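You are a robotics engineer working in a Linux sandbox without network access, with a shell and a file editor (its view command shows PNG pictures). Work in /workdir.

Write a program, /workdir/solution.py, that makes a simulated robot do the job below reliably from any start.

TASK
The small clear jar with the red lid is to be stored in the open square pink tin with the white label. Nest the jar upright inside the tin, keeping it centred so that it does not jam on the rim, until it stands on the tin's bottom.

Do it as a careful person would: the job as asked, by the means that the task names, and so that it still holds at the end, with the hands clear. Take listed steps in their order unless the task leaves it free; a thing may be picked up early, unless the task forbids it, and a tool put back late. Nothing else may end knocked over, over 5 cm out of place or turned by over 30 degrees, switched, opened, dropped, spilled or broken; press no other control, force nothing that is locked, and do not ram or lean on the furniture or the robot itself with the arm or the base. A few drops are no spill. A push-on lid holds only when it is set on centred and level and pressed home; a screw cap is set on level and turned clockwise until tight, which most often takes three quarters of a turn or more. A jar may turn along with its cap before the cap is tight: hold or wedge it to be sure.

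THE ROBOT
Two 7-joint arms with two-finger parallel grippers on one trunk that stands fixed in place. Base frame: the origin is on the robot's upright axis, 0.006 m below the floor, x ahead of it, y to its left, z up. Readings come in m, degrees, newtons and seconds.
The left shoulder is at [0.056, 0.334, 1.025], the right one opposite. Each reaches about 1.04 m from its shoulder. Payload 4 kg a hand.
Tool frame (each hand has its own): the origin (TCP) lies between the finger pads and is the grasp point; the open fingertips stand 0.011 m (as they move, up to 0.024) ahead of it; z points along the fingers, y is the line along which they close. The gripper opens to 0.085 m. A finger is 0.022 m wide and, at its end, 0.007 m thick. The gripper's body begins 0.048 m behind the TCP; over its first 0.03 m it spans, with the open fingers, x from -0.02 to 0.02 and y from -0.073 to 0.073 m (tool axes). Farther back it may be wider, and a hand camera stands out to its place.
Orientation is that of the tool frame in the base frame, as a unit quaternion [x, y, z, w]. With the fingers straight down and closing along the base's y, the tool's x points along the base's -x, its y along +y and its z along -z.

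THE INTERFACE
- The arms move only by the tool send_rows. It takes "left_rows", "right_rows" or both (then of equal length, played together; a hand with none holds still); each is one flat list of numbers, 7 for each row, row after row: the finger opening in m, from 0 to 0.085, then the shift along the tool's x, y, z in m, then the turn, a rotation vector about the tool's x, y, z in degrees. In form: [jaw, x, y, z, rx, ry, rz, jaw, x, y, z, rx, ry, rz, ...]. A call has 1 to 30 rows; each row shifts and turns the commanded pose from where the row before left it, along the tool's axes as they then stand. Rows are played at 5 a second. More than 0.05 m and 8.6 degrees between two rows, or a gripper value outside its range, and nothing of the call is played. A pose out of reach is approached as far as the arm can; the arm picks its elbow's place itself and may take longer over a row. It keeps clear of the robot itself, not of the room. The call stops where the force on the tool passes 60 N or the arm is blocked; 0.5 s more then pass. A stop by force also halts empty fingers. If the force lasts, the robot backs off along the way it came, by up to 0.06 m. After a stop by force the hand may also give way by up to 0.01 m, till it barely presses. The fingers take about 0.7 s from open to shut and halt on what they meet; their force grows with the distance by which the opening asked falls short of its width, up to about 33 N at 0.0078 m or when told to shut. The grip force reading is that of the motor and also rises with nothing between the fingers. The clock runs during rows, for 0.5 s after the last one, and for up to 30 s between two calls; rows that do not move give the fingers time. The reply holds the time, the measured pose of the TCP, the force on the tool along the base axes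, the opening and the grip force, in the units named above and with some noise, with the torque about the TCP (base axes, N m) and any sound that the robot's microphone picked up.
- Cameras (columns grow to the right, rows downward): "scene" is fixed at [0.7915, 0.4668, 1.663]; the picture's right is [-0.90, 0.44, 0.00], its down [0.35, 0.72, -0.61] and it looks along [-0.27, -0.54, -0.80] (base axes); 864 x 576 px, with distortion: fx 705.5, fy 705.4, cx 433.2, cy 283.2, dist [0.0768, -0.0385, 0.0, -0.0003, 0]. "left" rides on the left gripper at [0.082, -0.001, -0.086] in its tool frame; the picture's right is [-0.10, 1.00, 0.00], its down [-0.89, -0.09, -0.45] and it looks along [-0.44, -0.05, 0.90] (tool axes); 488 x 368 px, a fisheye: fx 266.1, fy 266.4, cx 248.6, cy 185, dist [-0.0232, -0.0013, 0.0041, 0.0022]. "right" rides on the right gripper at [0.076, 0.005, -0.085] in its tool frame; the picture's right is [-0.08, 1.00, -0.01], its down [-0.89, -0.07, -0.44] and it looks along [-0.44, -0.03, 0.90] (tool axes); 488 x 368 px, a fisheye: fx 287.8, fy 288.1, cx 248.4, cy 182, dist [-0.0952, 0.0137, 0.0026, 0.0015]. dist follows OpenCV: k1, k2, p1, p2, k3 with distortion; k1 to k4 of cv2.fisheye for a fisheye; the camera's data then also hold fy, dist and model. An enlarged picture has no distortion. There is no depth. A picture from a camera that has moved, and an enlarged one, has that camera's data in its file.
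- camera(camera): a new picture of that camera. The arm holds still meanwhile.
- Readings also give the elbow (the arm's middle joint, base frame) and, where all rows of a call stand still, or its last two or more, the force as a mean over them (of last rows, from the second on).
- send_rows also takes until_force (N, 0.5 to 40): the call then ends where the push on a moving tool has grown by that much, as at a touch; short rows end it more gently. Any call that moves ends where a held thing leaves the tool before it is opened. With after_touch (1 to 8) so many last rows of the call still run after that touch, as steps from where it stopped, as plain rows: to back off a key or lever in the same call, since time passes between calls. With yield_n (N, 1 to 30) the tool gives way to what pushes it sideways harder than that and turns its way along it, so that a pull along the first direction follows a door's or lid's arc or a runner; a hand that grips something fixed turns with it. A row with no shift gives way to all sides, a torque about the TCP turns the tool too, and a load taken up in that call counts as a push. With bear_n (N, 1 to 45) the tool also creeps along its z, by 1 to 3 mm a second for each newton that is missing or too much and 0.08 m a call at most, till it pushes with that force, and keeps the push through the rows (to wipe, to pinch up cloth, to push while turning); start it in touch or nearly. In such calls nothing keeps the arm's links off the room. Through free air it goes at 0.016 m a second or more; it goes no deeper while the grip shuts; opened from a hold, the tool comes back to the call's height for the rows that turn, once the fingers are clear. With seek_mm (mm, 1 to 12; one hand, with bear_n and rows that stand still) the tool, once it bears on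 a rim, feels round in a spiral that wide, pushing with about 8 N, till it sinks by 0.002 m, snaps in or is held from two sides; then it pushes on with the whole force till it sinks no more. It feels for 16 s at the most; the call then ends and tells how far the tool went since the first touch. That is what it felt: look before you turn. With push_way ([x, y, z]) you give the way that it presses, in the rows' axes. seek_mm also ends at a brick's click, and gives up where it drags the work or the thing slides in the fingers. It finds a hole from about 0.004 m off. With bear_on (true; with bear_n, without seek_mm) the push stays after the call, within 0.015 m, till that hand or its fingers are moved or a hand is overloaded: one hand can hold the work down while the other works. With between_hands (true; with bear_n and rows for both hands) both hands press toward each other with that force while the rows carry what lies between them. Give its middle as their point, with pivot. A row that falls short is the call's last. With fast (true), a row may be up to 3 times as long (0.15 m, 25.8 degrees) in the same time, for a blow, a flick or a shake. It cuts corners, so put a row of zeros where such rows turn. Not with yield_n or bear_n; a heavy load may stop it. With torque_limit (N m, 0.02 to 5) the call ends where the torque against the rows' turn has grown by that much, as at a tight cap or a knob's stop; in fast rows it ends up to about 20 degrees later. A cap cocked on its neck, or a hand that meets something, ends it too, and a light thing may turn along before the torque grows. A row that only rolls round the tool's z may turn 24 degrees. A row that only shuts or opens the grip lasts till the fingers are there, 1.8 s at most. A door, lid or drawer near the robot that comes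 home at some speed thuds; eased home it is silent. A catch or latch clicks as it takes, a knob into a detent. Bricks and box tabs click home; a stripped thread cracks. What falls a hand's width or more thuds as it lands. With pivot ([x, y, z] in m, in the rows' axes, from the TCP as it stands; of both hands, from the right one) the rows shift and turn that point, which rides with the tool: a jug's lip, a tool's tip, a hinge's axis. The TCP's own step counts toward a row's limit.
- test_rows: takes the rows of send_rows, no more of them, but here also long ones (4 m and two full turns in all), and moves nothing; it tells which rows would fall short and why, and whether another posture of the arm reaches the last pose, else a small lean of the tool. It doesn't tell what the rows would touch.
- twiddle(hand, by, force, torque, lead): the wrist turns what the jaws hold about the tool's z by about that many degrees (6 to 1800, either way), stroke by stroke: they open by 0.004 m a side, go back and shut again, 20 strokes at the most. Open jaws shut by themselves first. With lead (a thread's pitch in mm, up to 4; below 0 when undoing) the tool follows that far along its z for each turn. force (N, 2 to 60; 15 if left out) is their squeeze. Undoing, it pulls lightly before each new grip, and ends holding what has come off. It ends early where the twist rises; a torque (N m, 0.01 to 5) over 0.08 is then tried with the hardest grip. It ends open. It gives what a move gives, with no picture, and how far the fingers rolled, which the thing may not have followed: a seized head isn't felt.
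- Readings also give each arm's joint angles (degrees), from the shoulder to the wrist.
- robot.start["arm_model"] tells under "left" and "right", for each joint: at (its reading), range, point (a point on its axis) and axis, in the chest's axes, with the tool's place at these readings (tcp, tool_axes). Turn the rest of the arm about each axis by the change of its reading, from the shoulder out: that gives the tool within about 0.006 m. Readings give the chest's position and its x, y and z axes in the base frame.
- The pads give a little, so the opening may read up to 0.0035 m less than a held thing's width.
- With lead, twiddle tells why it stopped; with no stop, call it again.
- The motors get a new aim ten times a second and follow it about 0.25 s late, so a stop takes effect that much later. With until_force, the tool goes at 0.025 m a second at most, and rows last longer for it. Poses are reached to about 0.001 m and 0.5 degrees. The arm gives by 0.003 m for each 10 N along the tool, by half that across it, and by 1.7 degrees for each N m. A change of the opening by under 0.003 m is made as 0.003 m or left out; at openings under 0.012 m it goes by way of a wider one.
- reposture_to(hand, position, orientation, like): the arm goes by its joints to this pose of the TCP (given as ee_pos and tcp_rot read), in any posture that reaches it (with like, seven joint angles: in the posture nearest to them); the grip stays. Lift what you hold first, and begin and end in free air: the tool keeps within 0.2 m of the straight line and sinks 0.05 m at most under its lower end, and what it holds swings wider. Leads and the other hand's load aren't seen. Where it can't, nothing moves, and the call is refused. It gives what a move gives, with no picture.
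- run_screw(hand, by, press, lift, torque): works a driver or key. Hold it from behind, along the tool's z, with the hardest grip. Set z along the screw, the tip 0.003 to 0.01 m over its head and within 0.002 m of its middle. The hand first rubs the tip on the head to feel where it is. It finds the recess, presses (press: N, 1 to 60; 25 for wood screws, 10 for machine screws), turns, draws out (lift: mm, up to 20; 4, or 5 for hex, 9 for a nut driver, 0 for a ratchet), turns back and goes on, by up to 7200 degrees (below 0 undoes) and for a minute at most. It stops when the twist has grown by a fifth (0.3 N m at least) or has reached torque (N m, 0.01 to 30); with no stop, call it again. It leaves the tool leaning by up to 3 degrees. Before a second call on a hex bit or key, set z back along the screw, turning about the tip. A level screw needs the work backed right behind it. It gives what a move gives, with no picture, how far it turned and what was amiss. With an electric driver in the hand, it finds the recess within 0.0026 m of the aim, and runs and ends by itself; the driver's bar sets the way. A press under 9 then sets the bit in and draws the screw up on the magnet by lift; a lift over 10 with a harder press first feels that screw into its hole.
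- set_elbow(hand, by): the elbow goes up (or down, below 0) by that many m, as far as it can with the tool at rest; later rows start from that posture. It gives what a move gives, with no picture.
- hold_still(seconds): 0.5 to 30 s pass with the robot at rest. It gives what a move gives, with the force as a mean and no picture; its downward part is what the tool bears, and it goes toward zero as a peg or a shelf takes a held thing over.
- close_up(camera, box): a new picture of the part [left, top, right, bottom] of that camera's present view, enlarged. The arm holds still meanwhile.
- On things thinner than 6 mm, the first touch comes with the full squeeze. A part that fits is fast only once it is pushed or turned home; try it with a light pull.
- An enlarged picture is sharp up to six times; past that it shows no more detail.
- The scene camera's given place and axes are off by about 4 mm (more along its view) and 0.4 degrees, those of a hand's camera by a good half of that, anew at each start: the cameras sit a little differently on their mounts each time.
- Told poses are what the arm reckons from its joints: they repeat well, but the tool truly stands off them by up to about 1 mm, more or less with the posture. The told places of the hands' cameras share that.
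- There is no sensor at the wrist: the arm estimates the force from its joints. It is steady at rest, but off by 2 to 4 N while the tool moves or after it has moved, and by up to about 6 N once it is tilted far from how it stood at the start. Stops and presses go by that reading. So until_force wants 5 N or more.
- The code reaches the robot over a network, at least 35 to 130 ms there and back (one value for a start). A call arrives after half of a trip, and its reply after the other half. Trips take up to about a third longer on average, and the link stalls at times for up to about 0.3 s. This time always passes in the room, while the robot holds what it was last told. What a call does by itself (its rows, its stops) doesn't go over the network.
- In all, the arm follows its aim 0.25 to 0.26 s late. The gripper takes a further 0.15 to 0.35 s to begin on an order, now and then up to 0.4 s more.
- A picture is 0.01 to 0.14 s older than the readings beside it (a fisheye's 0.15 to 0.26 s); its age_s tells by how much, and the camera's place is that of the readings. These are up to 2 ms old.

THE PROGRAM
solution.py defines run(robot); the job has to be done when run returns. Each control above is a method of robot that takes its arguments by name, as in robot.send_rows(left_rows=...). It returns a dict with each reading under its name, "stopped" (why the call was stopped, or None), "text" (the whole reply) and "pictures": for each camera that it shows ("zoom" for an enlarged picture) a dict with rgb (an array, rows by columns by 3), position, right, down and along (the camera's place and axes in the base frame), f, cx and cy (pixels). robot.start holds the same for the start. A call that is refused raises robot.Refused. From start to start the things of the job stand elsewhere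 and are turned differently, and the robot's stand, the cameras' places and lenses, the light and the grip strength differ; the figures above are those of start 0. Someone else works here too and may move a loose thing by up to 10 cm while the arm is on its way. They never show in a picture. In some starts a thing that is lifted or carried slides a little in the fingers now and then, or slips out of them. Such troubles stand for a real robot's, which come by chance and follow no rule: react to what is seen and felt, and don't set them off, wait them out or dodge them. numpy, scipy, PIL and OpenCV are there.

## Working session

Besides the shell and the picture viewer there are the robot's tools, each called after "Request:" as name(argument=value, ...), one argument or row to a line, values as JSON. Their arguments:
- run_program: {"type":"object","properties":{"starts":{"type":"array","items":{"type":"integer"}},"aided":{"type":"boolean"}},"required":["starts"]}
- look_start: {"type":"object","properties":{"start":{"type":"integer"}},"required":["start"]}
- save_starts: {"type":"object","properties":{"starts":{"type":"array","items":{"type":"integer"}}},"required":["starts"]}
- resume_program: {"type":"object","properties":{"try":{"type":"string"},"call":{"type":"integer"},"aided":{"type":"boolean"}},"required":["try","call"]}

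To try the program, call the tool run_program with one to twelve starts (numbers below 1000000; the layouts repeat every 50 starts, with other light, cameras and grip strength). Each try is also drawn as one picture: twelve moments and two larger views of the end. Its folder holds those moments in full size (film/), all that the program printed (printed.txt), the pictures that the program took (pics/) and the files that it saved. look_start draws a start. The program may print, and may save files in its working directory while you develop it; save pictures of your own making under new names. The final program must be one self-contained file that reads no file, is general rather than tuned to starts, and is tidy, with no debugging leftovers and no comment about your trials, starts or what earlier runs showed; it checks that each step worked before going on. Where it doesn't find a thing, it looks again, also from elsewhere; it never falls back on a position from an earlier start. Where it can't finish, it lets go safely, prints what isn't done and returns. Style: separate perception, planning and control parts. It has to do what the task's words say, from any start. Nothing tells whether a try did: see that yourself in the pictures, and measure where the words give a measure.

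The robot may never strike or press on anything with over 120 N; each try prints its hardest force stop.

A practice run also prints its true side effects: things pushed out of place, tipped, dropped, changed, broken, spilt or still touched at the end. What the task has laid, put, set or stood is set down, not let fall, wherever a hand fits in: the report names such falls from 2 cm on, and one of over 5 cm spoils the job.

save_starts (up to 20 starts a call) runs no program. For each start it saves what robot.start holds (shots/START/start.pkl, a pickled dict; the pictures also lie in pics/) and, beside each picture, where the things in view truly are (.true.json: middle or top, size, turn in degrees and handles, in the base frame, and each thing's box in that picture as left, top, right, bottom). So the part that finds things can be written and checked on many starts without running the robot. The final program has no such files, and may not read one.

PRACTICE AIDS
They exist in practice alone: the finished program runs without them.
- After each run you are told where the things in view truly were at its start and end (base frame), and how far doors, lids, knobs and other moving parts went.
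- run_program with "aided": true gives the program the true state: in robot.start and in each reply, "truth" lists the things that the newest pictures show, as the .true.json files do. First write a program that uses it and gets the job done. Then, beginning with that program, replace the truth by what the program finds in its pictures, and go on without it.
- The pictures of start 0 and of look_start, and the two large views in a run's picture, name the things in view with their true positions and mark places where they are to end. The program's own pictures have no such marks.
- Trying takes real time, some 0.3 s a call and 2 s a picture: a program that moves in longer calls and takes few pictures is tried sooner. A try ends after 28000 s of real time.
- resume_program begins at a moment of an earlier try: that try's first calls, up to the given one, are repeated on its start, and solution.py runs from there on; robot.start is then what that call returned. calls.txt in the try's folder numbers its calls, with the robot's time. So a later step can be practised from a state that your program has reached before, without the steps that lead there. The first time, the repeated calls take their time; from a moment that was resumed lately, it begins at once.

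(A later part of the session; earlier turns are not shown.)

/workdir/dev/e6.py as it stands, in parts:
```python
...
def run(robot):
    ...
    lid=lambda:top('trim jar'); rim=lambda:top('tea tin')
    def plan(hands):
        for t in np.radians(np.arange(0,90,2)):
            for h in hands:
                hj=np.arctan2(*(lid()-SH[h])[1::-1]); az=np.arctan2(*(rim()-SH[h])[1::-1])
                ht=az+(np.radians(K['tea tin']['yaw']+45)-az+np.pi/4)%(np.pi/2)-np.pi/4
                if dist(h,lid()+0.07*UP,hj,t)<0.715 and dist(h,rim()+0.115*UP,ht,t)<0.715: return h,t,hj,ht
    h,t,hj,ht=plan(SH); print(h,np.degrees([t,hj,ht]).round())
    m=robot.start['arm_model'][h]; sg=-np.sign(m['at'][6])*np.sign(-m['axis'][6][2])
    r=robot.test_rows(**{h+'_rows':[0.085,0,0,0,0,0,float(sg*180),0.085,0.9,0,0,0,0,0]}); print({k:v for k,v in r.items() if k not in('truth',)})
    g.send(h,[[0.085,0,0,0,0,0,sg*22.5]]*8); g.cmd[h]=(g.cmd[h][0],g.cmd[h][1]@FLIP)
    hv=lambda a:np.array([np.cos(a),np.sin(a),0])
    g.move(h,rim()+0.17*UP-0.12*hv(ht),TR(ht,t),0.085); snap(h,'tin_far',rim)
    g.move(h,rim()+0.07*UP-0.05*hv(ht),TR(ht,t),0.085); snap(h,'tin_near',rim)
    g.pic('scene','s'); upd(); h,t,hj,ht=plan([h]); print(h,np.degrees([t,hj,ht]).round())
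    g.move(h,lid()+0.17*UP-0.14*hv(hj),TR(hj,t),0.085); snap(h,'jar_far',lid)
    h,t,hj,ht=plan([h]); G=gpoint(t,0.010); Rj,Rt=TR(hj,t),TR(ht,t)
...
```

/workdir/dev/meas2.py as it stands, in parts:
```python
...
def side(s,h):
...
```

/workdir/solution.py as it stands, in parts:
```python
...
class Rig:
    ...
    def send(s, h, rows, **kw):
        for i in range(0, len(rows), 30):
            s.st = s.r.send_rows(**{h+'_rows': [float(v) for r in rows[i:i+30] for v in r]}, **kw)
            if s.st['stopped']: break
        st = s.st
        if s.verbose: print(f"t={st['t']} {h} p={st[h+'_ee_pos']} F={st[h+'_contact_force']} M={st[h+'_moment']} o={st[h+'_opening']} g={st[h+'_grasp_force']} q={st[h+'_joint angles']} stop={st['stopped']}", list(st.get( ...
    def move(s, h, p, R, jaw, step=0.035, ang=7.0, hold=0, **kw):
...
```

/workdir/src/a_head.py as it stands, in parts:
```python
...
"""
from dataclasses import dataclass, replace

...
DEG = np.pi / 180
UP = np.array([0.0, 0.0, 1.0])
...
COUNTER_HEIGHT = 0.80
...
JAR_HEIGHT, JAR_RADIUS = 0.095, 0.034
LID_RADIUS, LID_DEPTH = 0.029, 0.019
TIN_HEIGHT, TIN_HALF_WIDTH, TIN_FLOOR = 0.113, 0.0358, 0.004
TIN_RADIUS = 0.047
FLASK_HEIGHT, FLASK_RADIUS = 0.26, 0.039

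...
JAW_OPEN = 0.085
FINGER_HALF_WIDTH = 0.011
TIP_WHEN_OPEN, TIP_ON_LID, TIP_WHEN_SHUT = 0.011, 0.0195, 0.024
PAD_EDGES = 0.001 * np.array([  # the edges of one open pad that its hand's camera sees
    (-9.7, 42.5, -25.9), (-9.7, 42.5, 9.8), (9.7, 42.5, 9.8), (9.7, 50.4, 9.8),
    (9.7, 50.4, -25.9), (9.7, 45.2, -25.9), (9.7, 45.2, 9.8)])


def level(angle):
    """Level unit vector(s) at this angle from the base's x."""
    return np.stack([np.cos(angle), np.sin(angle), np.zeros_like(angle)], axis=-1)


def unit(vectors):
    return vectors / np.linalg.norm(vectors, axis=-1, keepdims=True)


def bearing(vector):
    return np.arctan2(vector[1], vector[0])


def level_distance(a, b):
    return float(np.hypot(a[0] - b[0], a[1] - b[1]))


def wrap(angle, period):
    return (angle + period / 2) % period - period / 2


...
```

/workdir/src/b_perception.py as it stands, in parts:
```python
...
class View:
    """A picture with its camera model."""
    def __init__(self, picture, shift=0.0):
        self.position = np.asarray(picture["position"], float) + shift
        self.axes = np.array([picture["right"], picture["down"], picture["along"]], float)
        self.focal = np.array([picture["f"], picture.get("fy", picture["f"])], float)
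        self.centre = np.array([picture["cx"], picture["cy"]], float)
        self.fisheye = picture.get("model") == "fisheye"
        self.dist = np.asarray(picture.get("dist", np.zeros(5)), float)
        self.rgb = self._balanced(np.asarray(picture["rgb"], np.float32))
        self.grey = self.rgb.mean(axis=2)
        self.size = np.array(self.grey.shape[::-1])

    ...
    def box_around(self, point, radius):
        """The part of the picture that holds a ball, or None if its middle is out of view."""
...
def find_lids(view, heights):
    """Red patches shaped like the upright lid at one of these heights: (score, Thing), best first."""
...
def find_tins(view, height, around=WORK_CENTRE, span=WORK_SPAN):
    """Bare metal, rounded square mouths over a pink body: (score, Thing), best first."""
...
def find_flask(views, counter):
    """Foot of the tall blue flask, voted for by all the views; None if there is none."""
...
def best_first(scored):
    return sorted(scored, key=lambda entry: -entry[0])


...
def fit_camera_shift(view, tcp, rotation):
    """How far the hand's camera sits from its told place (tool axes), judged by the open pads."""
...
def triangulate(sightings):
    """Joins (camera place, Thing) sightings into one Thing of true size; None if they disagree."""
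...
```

```bash
cd /workdir && cat > src/c_planning.py <<'E'

# ---------------------------------------------------------------------------
# Planning
#
# A pose is [x, y, z, heading, lean]: the TCP's place, the way that the fingers
# lean toward, and how far they lean from straight down. They always close along
# a level line, with the camera on the upper side. Poses may come in arrays.
# ---------------------------------------------------------------------------

def tool_axes(poses):
    """The tool's x, y and z as columns."""
    ahead, lean = level(poses[..., 3]), poses[..., 4:]
    x = ahead * np.cos(lean) + UP * np.sin(lean)
    z = ahead * np.sin(lean) - UP * np.cos(lean)
    return np.stack([x, np.cross(z, x), z], axis=-1)


def pose_at(point, target, heading, lean):
    """The pose that brings a point of the tool to the target."""
    poses = np.stack(np.broadcast_arrays(*target, heading, lean), axis=-1).astype(float)
    poses[..., :3] -= tool_axes(poses) @ point
    return poses


def raised(poses, rise):
    return poses + [0, 0, rise, 0, 0]


def pinch_point(lean):
    """Where the lid's top belongs in tool axes, so that the pads' lowest part takes its edge."""
    down = np.array([-np.sin(lean), 0, np.cos(lean)])
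    inset = 0.004
    patch = np.array([(inset - FINGER_HALF_WIDTH) * min(1, lean / (30 * DEG)), 0, TIP_ON_LID - inset])
    return patch + (inset - PINCH_DEPTH) * down


def grasp_poses(lid, tin, heading, lean):
    """Over the lid, round the lid, and lifted so that the jar clears the tin."""
    grasp = pose_at(pinch_point(lean), lid.top, heading, lean)
    lift = tin.top[2] + CARRY_GAP + lid.scale * JAR_HEIGHT - lid.top[2]
    return np.stack([raised(grasp, 0.05), grasp, raised(grasp, lift)])


def nesting_poses(lid, tin, heading, lean):
    """With the jar held: short of the tin so that it is in view, over it, and down in it."""
    down = pose_at(pinch_point(lean), tin.top, heading, lean)
    over = raised(down, CARRY_GAP + lid.scale * JAR_HEIGHT)
    short = over.copy()
    short[..., :3] -= (0.06 + 0.085 * lean) * level(heading)
    return np.stack([short, over, down])


@dataclass
class Post:
    """An obstacle as an upright cylinder, with the room to leave round it."""
    top: np.ndarray
    radius: float
    room: float


class Planner:
    """Picks poses and ways for one arm: within its reach and clear of the obstacles."""

    def __init__(self, start, hand):
        model = start["arm_model"][hand]
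        joints = np.array([*model["point"][1::2], model["tcp"]])
        self.shoulder = start["chest position"] + joints[0] @ np.array(start["chest axes"])
        self.upper_arm, self.forearm, self.hand = np.linalg.norm(np.diff(joints, axis=0), axis=1)
        self.reach = self.upper_arm + self.forearm - 0.022

    def headings(self, target):
        """Headings that keep the last joint well inside its range, and the cost of each."""
        offsets = np.arange(-110, 111, 1.0) * DEG
        return bearing(target - self.shoulder) + offsets, 0.4 * offsets ** 2

    def strain(self, poses, posts, loaded=False):
        """0 for an easy pose, about 1 at the edge of reach or room, over IMPOSSIBLE beyond."""
        axes, tcp = tool_axes(poses), poses[..., :3]
        wrist = tcp - self.hand * axes[..., 2]
        span = np.linalg.norm(wrist - self.shoulder, axis=-1, keepdims=True)
        line = (wrist - self.shoulder) / span
        along = (span ** 2 + self.upper_arm ** 2 - self.forearm ** 2) / (2 * span)
        rise = np.sqrt(np.maximum(self.upper_arm ** 2 - along ** 2, 0))
        elbow = self.shoulder + along * line + rise * unit(UP - line * line[..., 2:])
        bend = np.arccos(np.clip((unit(wrist - elbow) * axes[..., 2]).sum(axis=-1), -1, 1))
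        margins = [(self.reach - span[..., 0]) / 0.02, (span[..., 0] - 0.28) / 0.05,
                   (np.linalg.norm((wrist - self.shoulder)[..., :2], axis=-1) - 0.12) / 0.05,
                   (117 * DEG - bend) / (6 * DEG)]

        balls = [(tcp + axes @ ball[:3], ball[3]) for ball in HAND_BALLS]
        balls += [(wrist + share * (elbow - wrist), 0.055) for share in (0.25, 0.5, 0.75)]
        if loaded:
            balls += [(tcp - depth * UP, JAR_RADIUS + 0.004) for depth in (0.035, 0.068)]
        centres = np.stack([centre for centre, _ in balls], axis=-2)
        radii = np.array([radius for _, radius in balls])
        for post in posts:
            beside = np.linalg.norm((centres - post.top)[..., :2], axis=-1) - post.radius
            above = centres[..., 2] - post.top[2]
            gaps = np.where((beside > 0) & (above > 0), np.hypot(beside, above), np.maximum(beside, above))
            margins.append((gaps - radii).min(axis=-1) / post.room)
        margins = np.array(margins)
        return (np.maximum(1 - margins, 0) ** 2 + IMPOSSIBLE * (margins < 0)).sum(axis=0)

    def grasp(self, lid, tin, lean, posts):
        """Cost and poses of the best way to take the jar with this lean."""
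        headings, costs = self.headings(lid.top)
        poses = grasp_poses(lid, tin, headings, lean)
        costs = costs + self.strain(poses, [*posts, Post(tin.top, TIN_RADIUS, 0.01)]).max(axis=0)
        return costs.min(), poses[:, costs.argmin()]

    def nesting(self, lid, tin, lean, posts):
        """Cost and poses of the best way into the tin; the fingers get deepest in its corners."""
        headings, costs = self.headings(tin.top)
        poses = nesting_poses(lid, tin, headings, lean)
        off_corners = np.abs(wrap(headings - tin.yaw - 45 * DEG, 90 * DEG))
        costs = costs + 3 * np.minimum(off_corners / (15 * DEG), 1) ** 2 + self.strain(poses, posts, True).max(axis=0)
        return costs.min(), poses[:, costs.argmin()]

    def lean(self, lid, tin, posts):
        """Cost and angle of the lean that best serves both the grasp and the nesting."""
        return min((self.grasp(lid, tin, lean, posts)[0] + self.nesting(lid, tin, lean, posts)[0]
                    + 4 * (lean - EASY_LEAN) ** 2, lean) for lean in LEANS)

    def vantage(self, target, distance, heading, lean, posts):
        """A pose, turned about like this, that has the target in view at that distance."""
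        headings, costs = self.headings(target)
        poses = pose_at(HAND_CAMERA + distance * HAND_SIGHT, target, headings[::5], LEANS[:, None])
        costs = 0.1 * costs[::5] + ((poses[..., 3:] - [heading, lean]) ** 2).sum(axis=-1) + self.strain(poses, posts)
        return poses.reshape(-1, 5)[costs.argmin()]

    def parking(self, camera, targets):
        """A pose beside the shoulder, away from the targets and from the fixed camera's view of them."""
        headings = np.sign(self.shoulder[1]) * np.arange(55, 111, 5) * DEG
        places = self.shoulder + 0.29 * level(headings) + 0.17 * UP
        hands = places[:, None] + np.linspace(0, self.hand, 4)[:, None] * UP
        sight_lines = np.linspace(camera, targets, 30).reshape(-1, 1, 1, 3)
        gaps = np.linalg.norm(hands - sight_lines, axis=-1).min(axis=(0, 2))
        best = np.minimum(gaps, 0.3).argmax()
        return np.array([*places[best], headings[best], 0.0])

    def route(self, start, goal, posts, loaded):
        """Poses on a short, clear way to the goal; None if there is no such way."""
        shares = np.linspace(0, 1, 10)[1:, None, None, None]
        scatter = np.random.default_rng(0)
        way = np.linspace(start, goal, 4)
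        allowed = max(IMPOSSIBLE, self.strain(start, posts, loaded) + 0.5)
        for spread in (0, 0.15, 0.1, 0.06, 0.04, 0.025, 0.015):
            ways = np.repeat(way[:, None], 80 if spread else 1, axis=1)
            ways[1:3, 1:] += spread * scatter.normal(size=ways[1:3, 1:].shape) * [1, 1, 1, 4, 0]
            legs = np.diff(ways, axis=0)
            strains = self.strain(ways[:-1] + shares * legs, posts, loaded)
            worst = strains.max(axis=(0, 1))
            lengths = np.linalg.norm(legs * [1, 1, 1, 0.1, 0.1], axis=-1).sum(axis=0)
            best = np.argmin(lengths + strains.mean(axis=(0, 1)) + 2 * worst)
            way = ways[:, best]
            if not spread and worst[best] <= self.strain(way[[0, -1]], posts, loaded).max() + 0.01:
                break
        return way[1:] if worst[best] < allowed else None

E
cat > src/d_control.py <<'E'

# ---------------------------------------------------------------------------
# Control
# ---------------------------------------------------------------------------

class Arm:
    """One arm: its readings, its moves, its fingers and its camera."""

    def __init__(self, robot, hand):
        self.robot, self.hand = robot, hand
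        self.planner = Planner(robot.start, hand)
        self.reading = robot.start
        self.jaw = JAW_OPEN
        self.camera_score, self.camera_shift = 0.0, np.zeros(3)
        # Headings are counted on through whole turns, as the last joint is.
        model = robot.start["arm_model"][hand]
        wound = model["at"][6] * DEG * np.sign(model["axis"][6][2])
        self._aim_at_reading(bearing(self.tcp - self.planner.shoulder) + wound)

    @property
    def tcp(self):
        return np.array(self.reading[f"{self.hand}_ee_pos"])

    @property
    def axes(self):
        return Rotation.from_quat(self.reading[f"{self.hand}_tcp_rot"]).as_matrix()

    @property
    def opening(self):
        return self.reading[f"{self.hand}_opening"]

    def to_base(self, point):
        return self.tcp + self.axes @ point

    def to_tool(self, point):
        return (point - self.tcp) @ self.axes

    def _aim_at_reading(self, near_heading):
        axes = self.axes
        heading = near_heading + wrap(bearing(axes[:, 0]) - near_heading, 2 * np.pi)
        self.pose = np.array([*self.tcp, heading, np.arcsin(axes[2, 0])])
        self.aimed_axes = axes

    def _send(self, rows, **options):
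        rows = {f"{self.hand}_rows": [float(value) for row in rows for value in row]}
        self.reading = self.robot.send_rows(**rows, **options)

    def follow(self, poses, speed, **options):
        """Goes through these poses; False if it was stopped or fell short."""
        steps = []
        for origin, goal in zip([self.pose, *poses], poses):
            shift, turn = np.linalg.norm((goal - origin)[:3]), np.linalg.norm((goal - origin)[3:])
            count = int(max(shift / (speed * ROW_TIME), turn / ROW_TURN)) + 1
            steps.extend(np.linspace(origin, goal, count + 1)[1:])
        for first in range(0, len(steps), ROWS_PER_CALL):
            rows = []
            for pose in steps[first:first + ROWS_PER_CALL]:
                turn = Rotation.from_matrix(self.aimed_axes.T @ tool_axes(pose)).as_rotvec()
                rows.append([self.jaw, *(pose - self.pose)[:3] @ self.aimed_axes, *turn / DEG])
                self.pose, self.aimed_axes = pose, tool_axes(pose)
            self._send(rows, **options)
            if self.reading["stopped"] or np.linalg.norm(self.tcp - self.pose[:3]) > 0.004:
                self._aim_at_reading(self.pose[3])
                return False
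        return True

    def move(self, pose, speed):
        return self.follow([pose], speed)

    def feel(self, pose, speed, force=TOUCH_FORCE):
        """Goes toward the pose; True if it got there without touching anything."""
        return self.follow([pose], speed, until_force=force)

    def set_jaw(self, opening):
        self.jaw = opening
        self._send([[opening, 0, 0, 0, 0, 0, 0]] * 3)

    def look(self):
        """A view from the hand at rest; the open pads in it show where the camera really sits."""
        self.reading = self.robot.hold_still(seconds=0.5)
        picture = self.robot.camera(camera=self.hand)["pictures"][self.hand]
        if self.camera_score < 0.7 and self.opening > JAW_OPEN - 0.001:
            score, shift = fit_camera_shift(View(picture), self.tcp, self.axes)
            if score > max(self.camera_score, 0.5):
                self.camera_score, self.camera_shift = score, shift
        return View(picture, self.axes @ self.camera_shift)

    def look_closely(self, box):
        picture = self.robot.close_up(camera=self.hand, box=box)["pictures"]["zoom"]
        return View(picture, self.axes @ self.camera_shift)

E
cat > src/e_job.py <<'E'

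# ---------------------------------------------------------------------------
# The job
# ---------------------------------------------------------------------------

class Setback(Exception):
    """A step did not work. The job frees its hand, looks at things anew and tries again."""


class Job:
    def __init__(self, robot):
        self.robot = robot
        self.world = World()
        self.arm, self.idle = Arm(robot, "left"), Arm(robot, "right")
        self.lean = EASY_LEAN
        self.foot = None        # middle of the jar's base in tool axes, while it is held
        self.jar_axis = None    # from the lid to the base, in tool axes
        self.jar_spot = None    # where the jar's base last stood on the counter

    def run(self):
        reason = None
        for _ in range(ATTEMPTS):
            try:
                self.attempt()
                print("Done: the jar stands upright on the tin's bottom.")
                return
            except (Setback, self.robot.Refused) as setback:
                reason = setback
                print(f"Setback: {reason}.")
                self.free_hand()
        print(f"Not done: the jar does not stand in the tin, as {reason}.")

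    def attempt(self):
        world = self.world
        self.survey()
        self.choose_arm()
        if not world.jar_is_over_tin():
            self.measure_tin()
        self.measure_jar()
        if not world.jar_is_sunk():
            self.pick()
            self.enter_tin()
            self.lower()
            self.release()
        self.seat()
        self.rise()

    # Moving about

    def posts(self, arm):
        """The tall things that this arm has to go round."""
        other = self.idle if arm is self.arm else self.arm
        return [*self.world.posts(), Post(other.tcp + 0.4 * UP, 0.07, 0.04)]

    def go(self, goal, arm=None):
        """Moves above all the low things and round the tall ones."""
        arm = arm or self.arm
        loaded = arm is self.arm and self.foot is not None
        low_things = Post(self.world.clutter_height() * UP, np.inf, 0.015)
        way = arm.planner.route(arm.pose, goal, [*self.posts(arm), low_things], loaded)
        if way is None:
            raise Setback("the hand has no clear way")
        arrived = arm.follow(way, CARRY_SPEED if loaded else TRAVEL_SPEED)
        if loaded:
            self.check_grip()
        if not arrived:
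            raise Setback("the hand was held up on its way")

    def rise(self):
        """Takes the hand straight up, clear of the things."""
        rise = self.world.clutter_height() + 0.09 - self.arm.pose[2]
        if rise > 0:
            self.arm.move(raised(self.arm.pose, rise), LIFT_SPEED)

    def vantage(self, target, distance, heading):
        return self.arm.planner.vantage(target, distance, heading, self.lean, self.posts(self.arm))

    def plan(self, step):
        """The poses of a planner's step, for where the things now stand."""
        cost, poses = step(self.world.jar, self.world.tin, self.lean, self.posts(self.arm))
        if cost >= IMPOSSIBLE:
            raise Setback("the hand cannot get at the things as they stand")
        return poses

    # Finding and measuring

    def scene(self):
        return View(self.robot.camera(camera="scene")["pictures"]["scene"])

    def survey(self):
        """Finds the things roughly, from further places if need be."""
        for lookout in [None, *LOOKOUTS]:
            if lookout:
                target = np.array([*lookout, self.world.counter])
                self.park_idle_arm([target])
                self.go(self.vantage(target, 0.5, bearing(target - self.arm.planner.shoulder)))
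            missing = self.world.survey([self.scene(), self.arm.look(), self.idle.look()])
            if not missing:
                return
        raise Setback(f"no upright {' and no '.join(missing)} is to be seen")

    def choose_arm(self):
        world = self.world
        plans = {arm: arm.planner.lean(world.jar, world.tin, world.posts()) for arm in (self.arm, self.idle)}
        if plans[self.idle][0] < plans[self.arm][0]:
            self.arm, self.idle = self.idle, self.arm
        self.lean = plans[self.arm][1]
        self.park_idle_arm([world.jar.top, world.tin.top])

    def choose_lean(self):
        self.lean = self.arm.planner.lean(self.world.jar, self.world.tin, self.posts(self.arm))[1]

    def park_idle_arm(self, targets):
        self.go(self.idle.planner.parking(self.robot.start["pictures"]["scene"]["position"], targets), self.idle)

    def watch(self, name, vantage):
        """Measures a thing from vantage(), going after it if it was moved: (camera place, Thing)."""
        for _ in range(4):
            expected = self.world.things[name]
            self.go(vantage())
            view = self.arm.look()
            rough = self.world.spot(name, view) or self.world.spot(name, self.scene())
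            if rough is None:
                break
            if level_distance(rough.top, expected.top) < 0.03:
                exact = self.fit(name, view, rough)
                if exact:
                    self.world.things[name] = exact
                    return view.position, exact
        self.world.forget(name)
        raise Setback(f"the {name} is not where it seemed to be")

    def fit(self, name, view, rough, **options):
        """The thing placed exactly in an enlarged part of the hand's view; or None."""
        box = view.box_around(rough.top, 0.06)
        return box and FITS[name](self.arm.look_closely(box), rough, **options)

    def measure(self, name, far, near):
        """Two looks from different distances give a thing's place and its size."""
        for _ in range(3):
            thing = triangulate([self.watch(name, far), self.watch(name, near)])
            if thing:
                self.world.things[name] = thing
                return
        self.world.forget(name)
        raise Setback(f"two looks at the {name} disagree")

    def measure_tin(self):
        def vantage(distance):
            return self.vantage(world.tin.top, distance, heading)

        world = self.world
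        heading = self.plan(self.arm.planner.nesting)[0, 3]
        self.measure("tin", lambda: vantage(FAR), lambda: vantage(NEAR))
        world.counter = world.tin.top[2] - world.tin.scale * TIN_HEIGHT

    def measure_jar(self):
        def over_lid():
            self.choose_lean()
            return self.plan(self.arm.planner.grasp)[0]

        self.measure("jar", lambda: self.vantage(self.world.jar.top, FAR, over_lid()[3]), over_lid)

    def lid_in_hand(self):
        """The lid's top in tool axes, if it is seen between the fingers."""
        expected = replace(self.world.jar, top=self.arm.to_base(pinch_point(self.lean)))
        lid = self.fit("jar", self.arm.look(), expected)
        if lid is None or np.linalg.norm(lid.top - expected.top) > 0.012:
            raise Setback("the lid is not where it belongs between the fingers")
        return self.arm.to_tool(lid.top)

    # Handling the jar

    def holds_lid(self):
        return abs(self.arm.opening - 2 * LID_RADIUS * self.world.jar.scale) < 0.005

    def check_grip(self):
        if not self.holds_lid():
            raise Setback("the jar is not in the fingers")

    def pick(self):
        arm, jar = self.arm, self.world.jar
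        over, grasp, lifted = grasp_poses(jar, self.world.tin, *arm.pose[3:])
        if not (arm.move(raised(grasp, 0.025), LIFT_SPEED) and arm.feel(grasp, FEEL_SPEED)):
            raise Setback("the fingers did not get round the lid")
        lid = arm.to_base(self.lid_in_hand())
        arm.move(arm.pose + [*lid - arm.to_base(pinch_point(self.lean)), 0, 0], FEEL_SPEED)
        if not self.world.jar_is_over_tin():
            self.jar_spot = lid - jar.scale * JAR_HEIGHT * UP
        arm.set_jaw(0.0)
        self.jar_axis = -jar.scale * JAR_HEIGHT * UP @ arm.axes
        self.foot = pinch_point(self.lean) + self.jar_axis
        self.check_grip()
        arm.move(raised(arm.pose, lifted[2] - grasp[2]), LIFT_SPEED)
        self.check_grip()

    def depth(self):
        """How far the held jar's base is below the tin's rim."""
        return self.world.tin.top[2] - self.arm.to_base(self.foot)[2]

    def enter_tin(self):
        """Gets the jar's base through the mouth, where it passes only at certain turns."""
        arm = self.arm
        for twists in TWISTS:
            self.watch("tin", lambda: self.plan(arm.planner.nesting)[0])
            self.go(self.plan(arm.planner.nesting)[1])
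            self.foot = self.lid_in_hand() + self.jar_axis
            sag = arm.to_base(self.foot) - arm.pose[:3] - tool_axes(arm.pose) @ self.foot
            mouth, heading = self.world.tin.top - sag, arm.pose[3]
            depth = -0.006
            for twist in twists:
                arm.move(pose_at(self.foot, mouth - depth * UP, arm.pose[3], self.lean), FEEL_SPEED)
                arm.move(pose_at(self.foot, mouth - depth * UP, heading + twist, self.lean), FEEL_SPEED)
                arm.feel(raised(arm.pose, depth - 2 * TIN_NECK), CREEP_SPEED)
                self.check_grip()
                if self.depth() > TIN_NECK:
                    return
                depth = self.depth() - 0.004
            arm.move(raised(arm.pose, self.depth() + CARRY_GAP), LIFT_SPEED)
        raise Setback("the jar catches on the tin's rim")

    def lower(self):
        """Lowers the jar until the fingers meet the tin's corners."""
        arm, height = self.arm, self.world.jar.scale * JAR_HEIGHT
        for force in (TOUCH_FORCE, PUSH_FORCE):
            if arm.feel(raised(arm.pose, self.depth() - height + 0.018), FEEL_SPEED, force):
                break
        arm.feel(raised(arm.pose, self.depth() - height - 0.008), CREEP_SPEED, force)
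        self.check_grip()
        if self.depth() < height - 0.025:
            raise Setback("the jar sticks on its way down")
        if not arm.reading["stopped"]:
            raise Setback("the fingers did not meet the tin")

    def release(self):
        """Opens just enough to free the lid, so that the fingers do not wedge in the tin."""
        self.world.jar_left_at(self.arm.to_base(self.foot))
        self.foot = None
        self.arm.set_jaw(min(self.arm.opening + RELEASE_GAP, JAW_OPEN))
        self.arm.move(raised(self.arm.pose, 0.06), LIFT_SPEED)
        self.arm.set_jaw(JAW_OPEN)

    def seat(self):
        """Makes sure that the jar is down: by sight, or else by a push with the fingertips."""
        arm, world = self.arm, self.world
        self.watch("jar", lambda: self.vantage(world.tin.top, NEAR, arm.pose[3]))
        if not world.jar_is_sunk():
            raise Setback("the jar is not down in the tin")
        if world.jar.top[2] < world.nested_height() + 0.003:
            return
        tip = np.array([-FINGER_HALF_WIDTH, 0, TIP_WHEN_SHUT])
        over = pose_at(tip, world.jar.top + 0.015 * UP, *arm.pose[3:])
        arm.set_jaw(0.0)
        self.go(raised(over, 0.03))
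        arm.move(over, LIFT_SPEED)
        arm.feel(raised(over, world.nested_height() - world.jar.top[2] - 0.023), CREEP_SPEED, PUSH_FORCE)
        reached = arm.to_base(tip)[2]
        if reached > world.nested_height() + 0.004:
            raise Setback("the jar sticks above the tin's bottom")

    def free_hand(self):
        """Sets a held jar down where it came from, or else where it is, and lifts the open hand."""
        arm = self.arm
        if self.foot is not None and self.holds_lid():
            target = arm.to_base(self.foot) if self.jar_spot is None else self.jar_spot
            if level_distance(arm.to_base(self.foot), target) > 0.01:
                arm.move(raised(arm.pose, self.depth() + CARRY_GAP), LIFT_SPEED)
                self.world.jar_left_at(target)
                with suppress(Setback):
                    self.go(self.plan(arm.planner.grasp)[2])
            arm.feel(raised(arm.pose, self.world.counter - 0.008 - arm.to_base(self.foot)[2]), FEEL_SPEED)
        if self.foot is not None:
            self.release()
        self.rise()
        arm.set_jaw(JAW_OPEN)


def run(robot):
    Job(robot).run()
E
python3 - <<'E'
s=open('/workdir/src/a_head.py').read()
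s=s.replace("from dataclasses import","from contextlib import suppress\nfrom dataclasses import")
s=s.replace("TIN_RADIUS = 0.047\n","TIN_RADIUS, TIN_NECK = 0.047, 0.011\n")
s=s.replace("TIP_WHEN_OPEN, TIP_ON_LID, TIP_WHEN_SHUT = 0.011, 0.0195, 0.024","TIP_ON_LID, TIP_WHEN_SHUT = 0.0195, 0.024")
s=s.replace('''(9.7, 45.2, 9.8)])
''','''(9.7, 45.2, 9.8)])
HAND_BALLS = 0.001 * np.array([  # x, y, z and radius of balls that fill out the open hand
    (0, 48, 0, 14), (0, -48, 0, 14), (0, 52, -30, 20), (0, -52, -30, 20), (0, 50, -65, 26), (0, -50, -65, 26),
    (0, 0, -90, 40), (-38, 0, -105, 26), (80, 0, -103, 32), (60, 25, -155, 30), (60, -25, -155, 30),
    (0, 0, -135, 45), (0, 0, -190, 50), (0, 0, -250, 55), (0, 0, -310, 60)])
HAND_CAMERA, HAND_SIGHT = np.array([0.08, 0.0, -0.085]), np.array([-0.35, 0.0, 0.94])

# Moves.
ROW_TIME, ROW_TURN, ROWS_PER_CALL = 0.2, 7 * DEG, 30
TRAVEL_SPEED, CARRY_SPEED, LIFT_SPEED, FEEL_SPEED, CREEP_SPEED = 0.18, 0.1, 0.06, 0.02, 0.01
TOUCH_FORCE, PUSH_FORCE = 8, 18

# Choices.
LEANS, EASY_LEAN = np.arange(15, 61, 3) * DEG, 24 * DEG
PINCH_DEPTH = 0.0095    # the pads' reach down the lid; the less, the nearer the jar gets to the bottom
RELEASE_GAP = 0.0065
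CARRY_GAP = 0.022       # between the carried jar and the tin's rim
FAR, NEAR = 0.32, 0.19  # from the hand's camera to what it measures
TWISTS = np.array([[0, 3.6, 7.2, -3.6, -7.2], [1.8, 5.4, 9, -1.8, -5.4]]) * DEG
LOOKOUTS = [(0.55, 0.2), (0.8, 0.2), (0.75, -0.15), (0.55, -0.15)]
IMPOSSIBLE = 100        # the cost of a pose that is out of reach or hits something
ATTEMPTS = 6
''')
open('/workdir/src/a_head.py','w').write(s)

s=open('/workdir/src/b_perception.py').read()
s+='''
FITS = {"jar": fit_lid, "tin": fit_rim}


class World:
    """What is known of the things on the counter."""

    def __init__(self):
        self.things = {"tin": None, "jar": None}
        self.doubted = {"tin": [], "jar": []}
        self.counter = COUNTER_HEIGHT
        self.flask = None

    @property
    def jar(self):
        return self.things["jar"]

    @property
    def tin(self):
        return self.things["tin"]

    def survey(self, views):
        """Takes the flask and whatever else is lacking from these views; names what still lacks."""
        flask = find_flask(views, self.counter)
        if flask is not None:
            self.flask = flask
        return [name for name, thing in self.things.items()
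                if not (thing or any(self.spot(name, view) for view in views))]

    def spot(self, name, view):
        """Notes and returns where the view roughly shows a thing: near its last place, if it has one."""
        last = self.things[name]
        found = self._tins(view) if name == "tin" else self._lids(view)
        if last:
            found = [(score, replace(thing, scale=last.scale)) for score, thing in found
                     if level_distance(thing.top, last.top) < 0.15]
        else:
            found = [(score - 0.1 * sum(level_distance(thing.top, place) < 0.04 for place in self.doubted[name]), thing)
                     for score, thing in found]
        for score, thing in best_first(found):
            if score > LEAST_SCORE[name]:
                self.things[name] = thing
                return thing
        return None

    def _tins(self, view):
        if self.tin:
            return find_tins(view, self.tin.top[2], self.tin.top, 0.2)
        return find_tins(view, self.counter + TIN_HEIGHT)

    def _lids(self, view):
        standing = self.counter + JAR_HEIGHT
        found = find_lids(view, [standing])
        if self.tin:
            found += [(score, lid) for score, lid in find_lids(view, standing + np.arange(0, TIN_HEIGHT, 0.01))
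                      if level_distance(lid.top, self.tin.top) < 0.03]
        return found

    def forget(self, name):
        self.doubted[name].append(self.things[name].top)
        self.things[name] = None

    def jar_left_at(self, place):
        """Expects the jar to stand below the place where it leaves the hand."""
        top = np.array([*place[:2], self.counter + self.jar.scale * JAR_HEIGHT])
        self.things["jar"] = replace(self.jar, top=top)

    def jar_is_over_tin(self):
        return level_distance(self.jar.top, self.tin.top) < 0.03

    def jar_is_sunk(self):
        """Inside the tin, too deep to be taken by the lid."""
        return self.jar_is_over_tin() and self.jar.top[2] < self.tin.top[2] + 0.02

    def nested_height(self):
        return self.counter + TIN_FLOOR + self.jar.scale * JAR_HEIGHT

    def clutter_height(self):
        """A height that only the flask rises above."""
        return max([self.counter + TIN_HEIGHT, *(thing.top[2] for thing in self.things.values() if thing)])

    def posts(self):
        return [] if self.flask is None else [Post(self.flask + FLASK_HEIGHT * UP, FLASK_RADIUS, 0.05)]

'''
open('/workdir/src/b_perception.py','w').write(s)
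s=open('/workdir/src/a_head.py').read()
s=s.replace("ATTEMPTS = 6\n",'LEAST_SCORE = {"jar": 0.72, "tin": 0.55}\nATTEMPTS = 6\n')
open('/workdir/src/a_head.py','w').write(s)
E
cat > dev/spy.py <<'E'


# ---- development logging ----
import pickle, time, traceback
np.set_printoptions(precision=1, suppress=True, linewidth=200)
K = {}; LOG = []; NOW = [0.0]; LAST = {}
def top_of(n):
    t = K[{'jar': 'trim jar', 'tin': 'tea tin'}[n]]; return np.array([*t['centre'][:2], t['foot_top_z'][1]])
class Spy:
    def __init__(s, r):
        s.r = r; s.start = r.start; s.Refused = r.Refused; s.note(r.start); s.st = r.start
    def note(s, rep):
        NOW[0] = rep.get('t', NOW[0])
        for t in rep.get('truth') or []:
            o = K.get(t['name'])
            if o and 'centre' in t and t['name'] != 'trim jar' and np.linalg.norm(np.subtract(o['centre'], t['centre'])) > 0.004:
                print(f"   ** t={NOW[0]} {t['name']} moved {1000*np.subtract(t['centre'], o['centre'])} since t={LAST[t['name']]}")
            K[t['name']] = t; LAST[t['name']] = NOW[0]
    def __getattr__(s, n):
        def call(**k):
            rep = getattr(s.r, n)(**k); s.note(rep)
            if rep.get('pictures'): LOG.append((n, k, rep, {a: b for a, b in s.st.items() if a not in ('pictures', 'truth')}, dict(K)))
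            else: s.st = rep
            if n == 'send_rows':
                h = 'left' if 'left_rows' in k else 'right'
                extra = [l for l in rep['text'].split('\n') if not l.startswith(('t:', 'left_', 'right_', 'chest'))]
                if rep['stopped'] or extra: print(f"   t={NOW[0]} {h} stop={rep['stopped']} F={rep[h+'_contact_force']} o={rep[h+'_opening']}", ' | '.join(extra)[:260] if not rep['stopped'] or len(extra) > 1 else '')
            return rep
        return call
def traced(name, after=None):
    old = getattr(Job, name)
    def new(self, *a, **k):
        r = old(self, *a, **k)
        try: print(f"t={NOW[0]} {name}", after(self, r, *a) if after and (K or name in ('choose_arm',)) else '')
        except Exception as e: print(name, 'trace failed', repr(e))
        return r
    setattr(Job, name, new)
def err(n, t): return f"{n} err {1000*(t.top-top_of(n))} s={t.scale:.4f}" + (f" yaw {wrap(t.yaw/DEG-K['tea tin']['yaw'],90):.1f}" if n == 'tin' else f" tilt {K['trim jar']['tilt']}")
traced('survey', lambda j, r: err('jar', j.world.jar) + ' ' + err('tin', j.world.tin) + f" flask {j.world.flask is not None and 100*j.world.flask[:2]} {K.get('flask cup', {}).get('centre')}")
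traced('choose_arm', lambda j, r: f"{j.arm.hand} lean {j.lean/DEG:.0f} park {j.idle.pose[3]/DEG:.0f}")
traced('fit', lambda j, r, n, *a: err(n, r) if r else 'FAILED')
traced('measure', lambda j, r, n, *a: err(n, j.world.things[n]) + f" cam {j.arm.camera_score:.2f} {1000*j.arm.camera_shift}")
traced('lid_in_hand', lambda j, r: f"off {1000*Rotation.from_rotvec([0,-j.lean,0]).inv().apply(r-pinch_point(j.lean))} lean {j.lean/DEG:.0f} o={j.arm.opening} g={j.arm.reading[j.arm.hand+'_grasp_force']} q={j.arm.reading[j.arm.hand+'_joint angles']}")
traced('pick'); traced('release')
traced('enter_tin', lambda j, r: f"depth {1000*j.depth():.1f} offdiag {wrap(j.arm.pose[3]/DEG-K['tea tin']['yaw']-45,90):.0f}")
def fall(j, r):
    j.arm.look()
    return f"depth {1000*j.depth():.1f} FALL {1000*(K['trim jar']['foot_top_z'][0]-K['tea tin']['foot_top_z'][0]-0.004):.0f}"
traced('lower', fall)
traced('seat', lambda j, r: f"over nested {1000*(j.world.jar.top[2]-j.world.nested_height()):.1f}")
_feel = Arm.feel
def feel(self, *a, **k):
    r = _feel(self, *a, **k)
    if JOB[0].foot is not None and not r: print(f"      felt at depth {1000*JOB[0].depth():.1f}")
    return r
Arm.feel = feel
JOB = [None]
def run(robot):
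    t0 = time.process_time()
    try:
        JOB[0] = Job(Spy(robot)); JOB[0].run()
    finally:
        pickle.dump(LOG, open('log.pkl', 'wb')); print('cpu', round(time.process_time()-t0, 1), 'pictures', len(LOG))
E
cat > dev/build.sh <<'E'
#!/bin/sh
cd /workdir
cat src/a_head.py src/b_perception.py src/c_planning.py src/d_control.py src/e_job.py "$@" > solution.py
python3 -c "import ast;ast.parse(open('solution.py').read())" && wc -l solution.py
E
chmod +x dev/build.sh; dev/build.sh dev/spy.py
cat > dev/t_plan.py <<'E'
import json,pickle,time,glob
exec(''.join(open(f).read() for f in sorted(glob.glob('src/*.py'))))
np.set_printoptions(precision=2,suppress=True)
for s in range(30):
    d=pickle.load(open(f'shots/{s}/start.pkl','rb'))
    w=World(); t0=time.time(); miss=w.survey([View(d['pictures'][c]) for c in('scene','left','right')]); t1=time.time()
    o=[]
    for h in('left','right'):
        P=Planner(d,h); c,l=P.lean(w.jar,w.tin,w.posts()); cg,g=P.grasp(w.jar,w.tin,l,w.posts()); cn,n=P.nesting(w.jar,w.tin,l,w.posts())
        t2=time.time(); way=P.route(g[2],n[0],[*w.posts(),Post(w.clutter_height()*UP,np.inf,0.015)],True); t3=time.time()
        det=None if way is None else round(np.linalg.norm(np.diff(np.vstack([g[2],way])[:,:3],axis=0),axis=1).sum()-np.linalg.norm((g[2]-n[0])[:3]),2)
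        o.append(f"{h[0]} c={c:.1f}({cg:.1f},{cn:.1f}) lean {l/DEG:.0f} hj {(g[0,3]-bearing(w.jar.top-P.shoulder))/DEG:.0f} ht {(n[0,3]-bearing(w.tin.top-P.shoulder))/DEG:.0f} od {wrap((n[0,3]-w.tin.yaw)/DEG-45,90):.0f} det {det}")
    print(s,miss,' | '.join(o),f'{t1-t0:.1f} {time.time()-t1:.1f}')
E
python3 dev/t_plan.py
```

```text
1050 solution.py
0 [] l c=0.4(0.0,0.0) lean 42 hj 0 ht 9 od 0 det 0.0 | r c=0.4(0.0,0.2) lean 36 hj 0 ht -39 od 1 det 0.0 0.9 0.1
1 [] l c=0.5(0.0,0.2) lean 39 hj 0 ht -36 od 0 det 0.0 | r c=0.1(0.0,0.0) lean 33 hj 0 ht -2 od -0 det 0.0 0.8 0.1
2 [] l c=1.3(0.1,0.3) lean 51 hj -22 ht 36 od -3 det 0.0 | r c=0.0(0.0,0.0) lean 24 hj 0 ht -11 od 0 det 0.0 0.8 0.1
3 [] l c=1.1(0.0,0.2) lean 51 hj 0 ht -32 od 2 det 0.0 | r c=0.4(0.0,0.0) lean 42 hj 0 ht 10 od -0 det 0.0 0.8 0.1
4 [] l c=0.4(0.0,0.0) lean 42 hj 0 ht 6 od -1 det 0.0 | r c=0.5(0.1,0.2) lean 36 hj 0 ht -43 od 0 det 0.0 0.8 0.1
5 [] l c=0.3(0.1,0.0) lean 15 hj 27 ht 17 od 0 det 0.01 | r c=0.2(0.1,0.1) lean 24 hj -20 ht 30 od 0 det 0.04 0.8 0.2
6 [] l c=0.5(0.0,0.0) lean 45 hj 0 ht -6 od 0 det 0.0 | r c=2.0(0.0,0.4) lean 60 hj 0 ht 36 od -3 det -0.0 0.8 0.1
7 [] l c=1.6(0.0,0.7) lean 51 hj -9 ht 48 od -4 det 0.05 | r c=2.0(0.5,0.0) lean 60 hj -10 ht 5 od -0 det 0.26 0.8 0.2
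8 [] l c=0.4(0.0,0.2) lean 36 hj 0 ht 37 od -1 det 0.0 | r c=0.0(0.0,0.0) lean 24 hj 0 ht -16 od 0 det 0.0 0.8 0.1
9 [] l c=1.0(0.0,0.3) lean 48 hj 0 ht 42 od -1 det 0.0 | r c=1.1(0.2,0.0) lean 51 hj 0 ht -8 od 0 det -0.0 0.8 0.1
10 [] l c=2.3(0.2,0.5) lean 60 hj 29 ht 37 od -5 det 0.0 | r c=0.1(0.0,0.0) lean 30 hj -5 ht -6 od -0 det 0.0 0.8 0.1
11 [] l c=0.2(0.0,0.0) lean 36 hj 0 ht 17 od -0 det 0.0 | r c=0.7(0.0,0.1) lean 45 hj 0 ht -34 od 0 det 0.0 0.8 0.1
12 [] l c=0.4(0.0,0.0) lean 42 hj 0 ht 5 od -0 det 0.0 | r c=0.8(0.0,0.2) lean 45 hj 0 ht -44 od 1 det 0.0 0.8 0.1
13 [] l c=0.3(0.0,0.2) lean 33 hj 0 ht 33 od -2 det 0.0 | r c=1.1(0.0,0.0) lean 54 hj 0 ht -18 od 0 det 0.0 0.8 0.1
14 [] l c=0.0(0.0,0.0) lean 24 hj 0 ht -18 od 0 det 0.0 | r c=1.5(0.1,0.0) lean 57 hj 0 ht 14 od -1 det 0.0 0.8 0.1
15 [] l c=0.9(0.1,0.1) lean 48 hj 27 ht -25 od 1 det 0.0 | r c=0.1(0.0,0.0) lean 30 hj 0 ht 16 od 0 det 0.0 0.8 0.1
16 [] l c=105.6(0.0,104.0) lean 60 hj 0 ht 6 od -5 det 0.0 | r c=0.7(0.0,0.1) lean 45 hj 0 ht -31 od 0 det 0.0 0.8 0.1
17 [] l c=0.6(0.0,0.0) lean 45 hj 0 ht -19 od 0 det 0.0 | r c=0.7(0.0,0.1) lean 45 hj 0 ht 24 od -0 det 0.0 0.8 0.1
18 [] l c=1.1(0.0,0.2) lean 51 hj 0 ht 30 od -3 det 0.0 | r c=107.2(105.6,0.0) lean 60 hj 0 ht -15 od -0 det -0.0 0.8 0.1
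19 [] l c=1.7(0.0,0.4) lean 57 hj 0 ht 37 od -4 det 0.0 | r c=0.1(0.0,0.0) lean 33 hj 0 ht -7 od -0 det 0.0 0.8 0.1
20 [] l c=0.5(0.0,0.1) lean 42 hj 0 ht 5 od -1 det 0.0 | r c=1.8(0.2,0.2) lean 57 hj -3 ht -42 od 0 det -0.0 0.8 0.1
21 [] l c=0.3(0.0,0.2) lean 15 hj -9 ht -38 od -0 det 0.04 | r c=0.0(0.0,0.0) lean 24 hj 0 ht -18 od 0 det -0.0 0.8 0.1
22 [] l c=0.7(0.1,0.2) lean 42 hj 3 ht -38 od 1 det 0.0 | r c=1.5(0.2,0.0) lean 57 hj 0 ht -5 od 0 det -0.0 0.8 0.1
23 [] l c=0.3(0.2,0.0) lean 33 hj 9 ht 1 od -0 det 0.0 | r c=0.4(0.1,0.1) lean 36 hj 0 ht 27 od -1 det 0.0 0.8 0.1
24 [] l c=0.0(0.0,0.0) lean 24 hj 0 ht 19 od -0 det -0.0 | r c=0.2(0.0,0.2) lean 24 hj 0 ht 37 od 0 det 0.0 0.8 0.1
25 [] l c=0.1(0.0,0.1) lean 24 hj 0 ht 32 od -0 det 0.0 | r c=0.2(0.0,0.2) lean 24 hj 0 ht -35 od 0 det 0.0 0.8 0.1
26 [] l c=0.2(0.0,0.0) lean 36 hj 0 ht -5 od -0 det 0.0 | r c=1.2(0.0,0.1) lean 54 hj 0 ht 32 od 0 det 0.0 0.8 0.1
27 [] l c=0.5(0.0,0.3) lean 36 hj 0 ht 40 od -2 det 0.0 | r c=0.2(0.0,0.0) lean 36 hj 0 ht -10 od -0 det 0.0 0.8 0.1
28 [] l c=0.5(0.1,0.1) lean 39 hj 3 ht 22 od 0 det -0.0 | r c=1.1(0.1,0.1) lean 51 hj 0 ht -31 od 1 det -0.0 0.8 0.1
29 [] l c=0.0(0.0,0.0) lean 24 hj 0 ht -10 od 0 det 0.0 | r c=0.0(0.0,0.0) lean 24 hj 0 ht 19 od -1 det 0.0 0.8 0.1
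```

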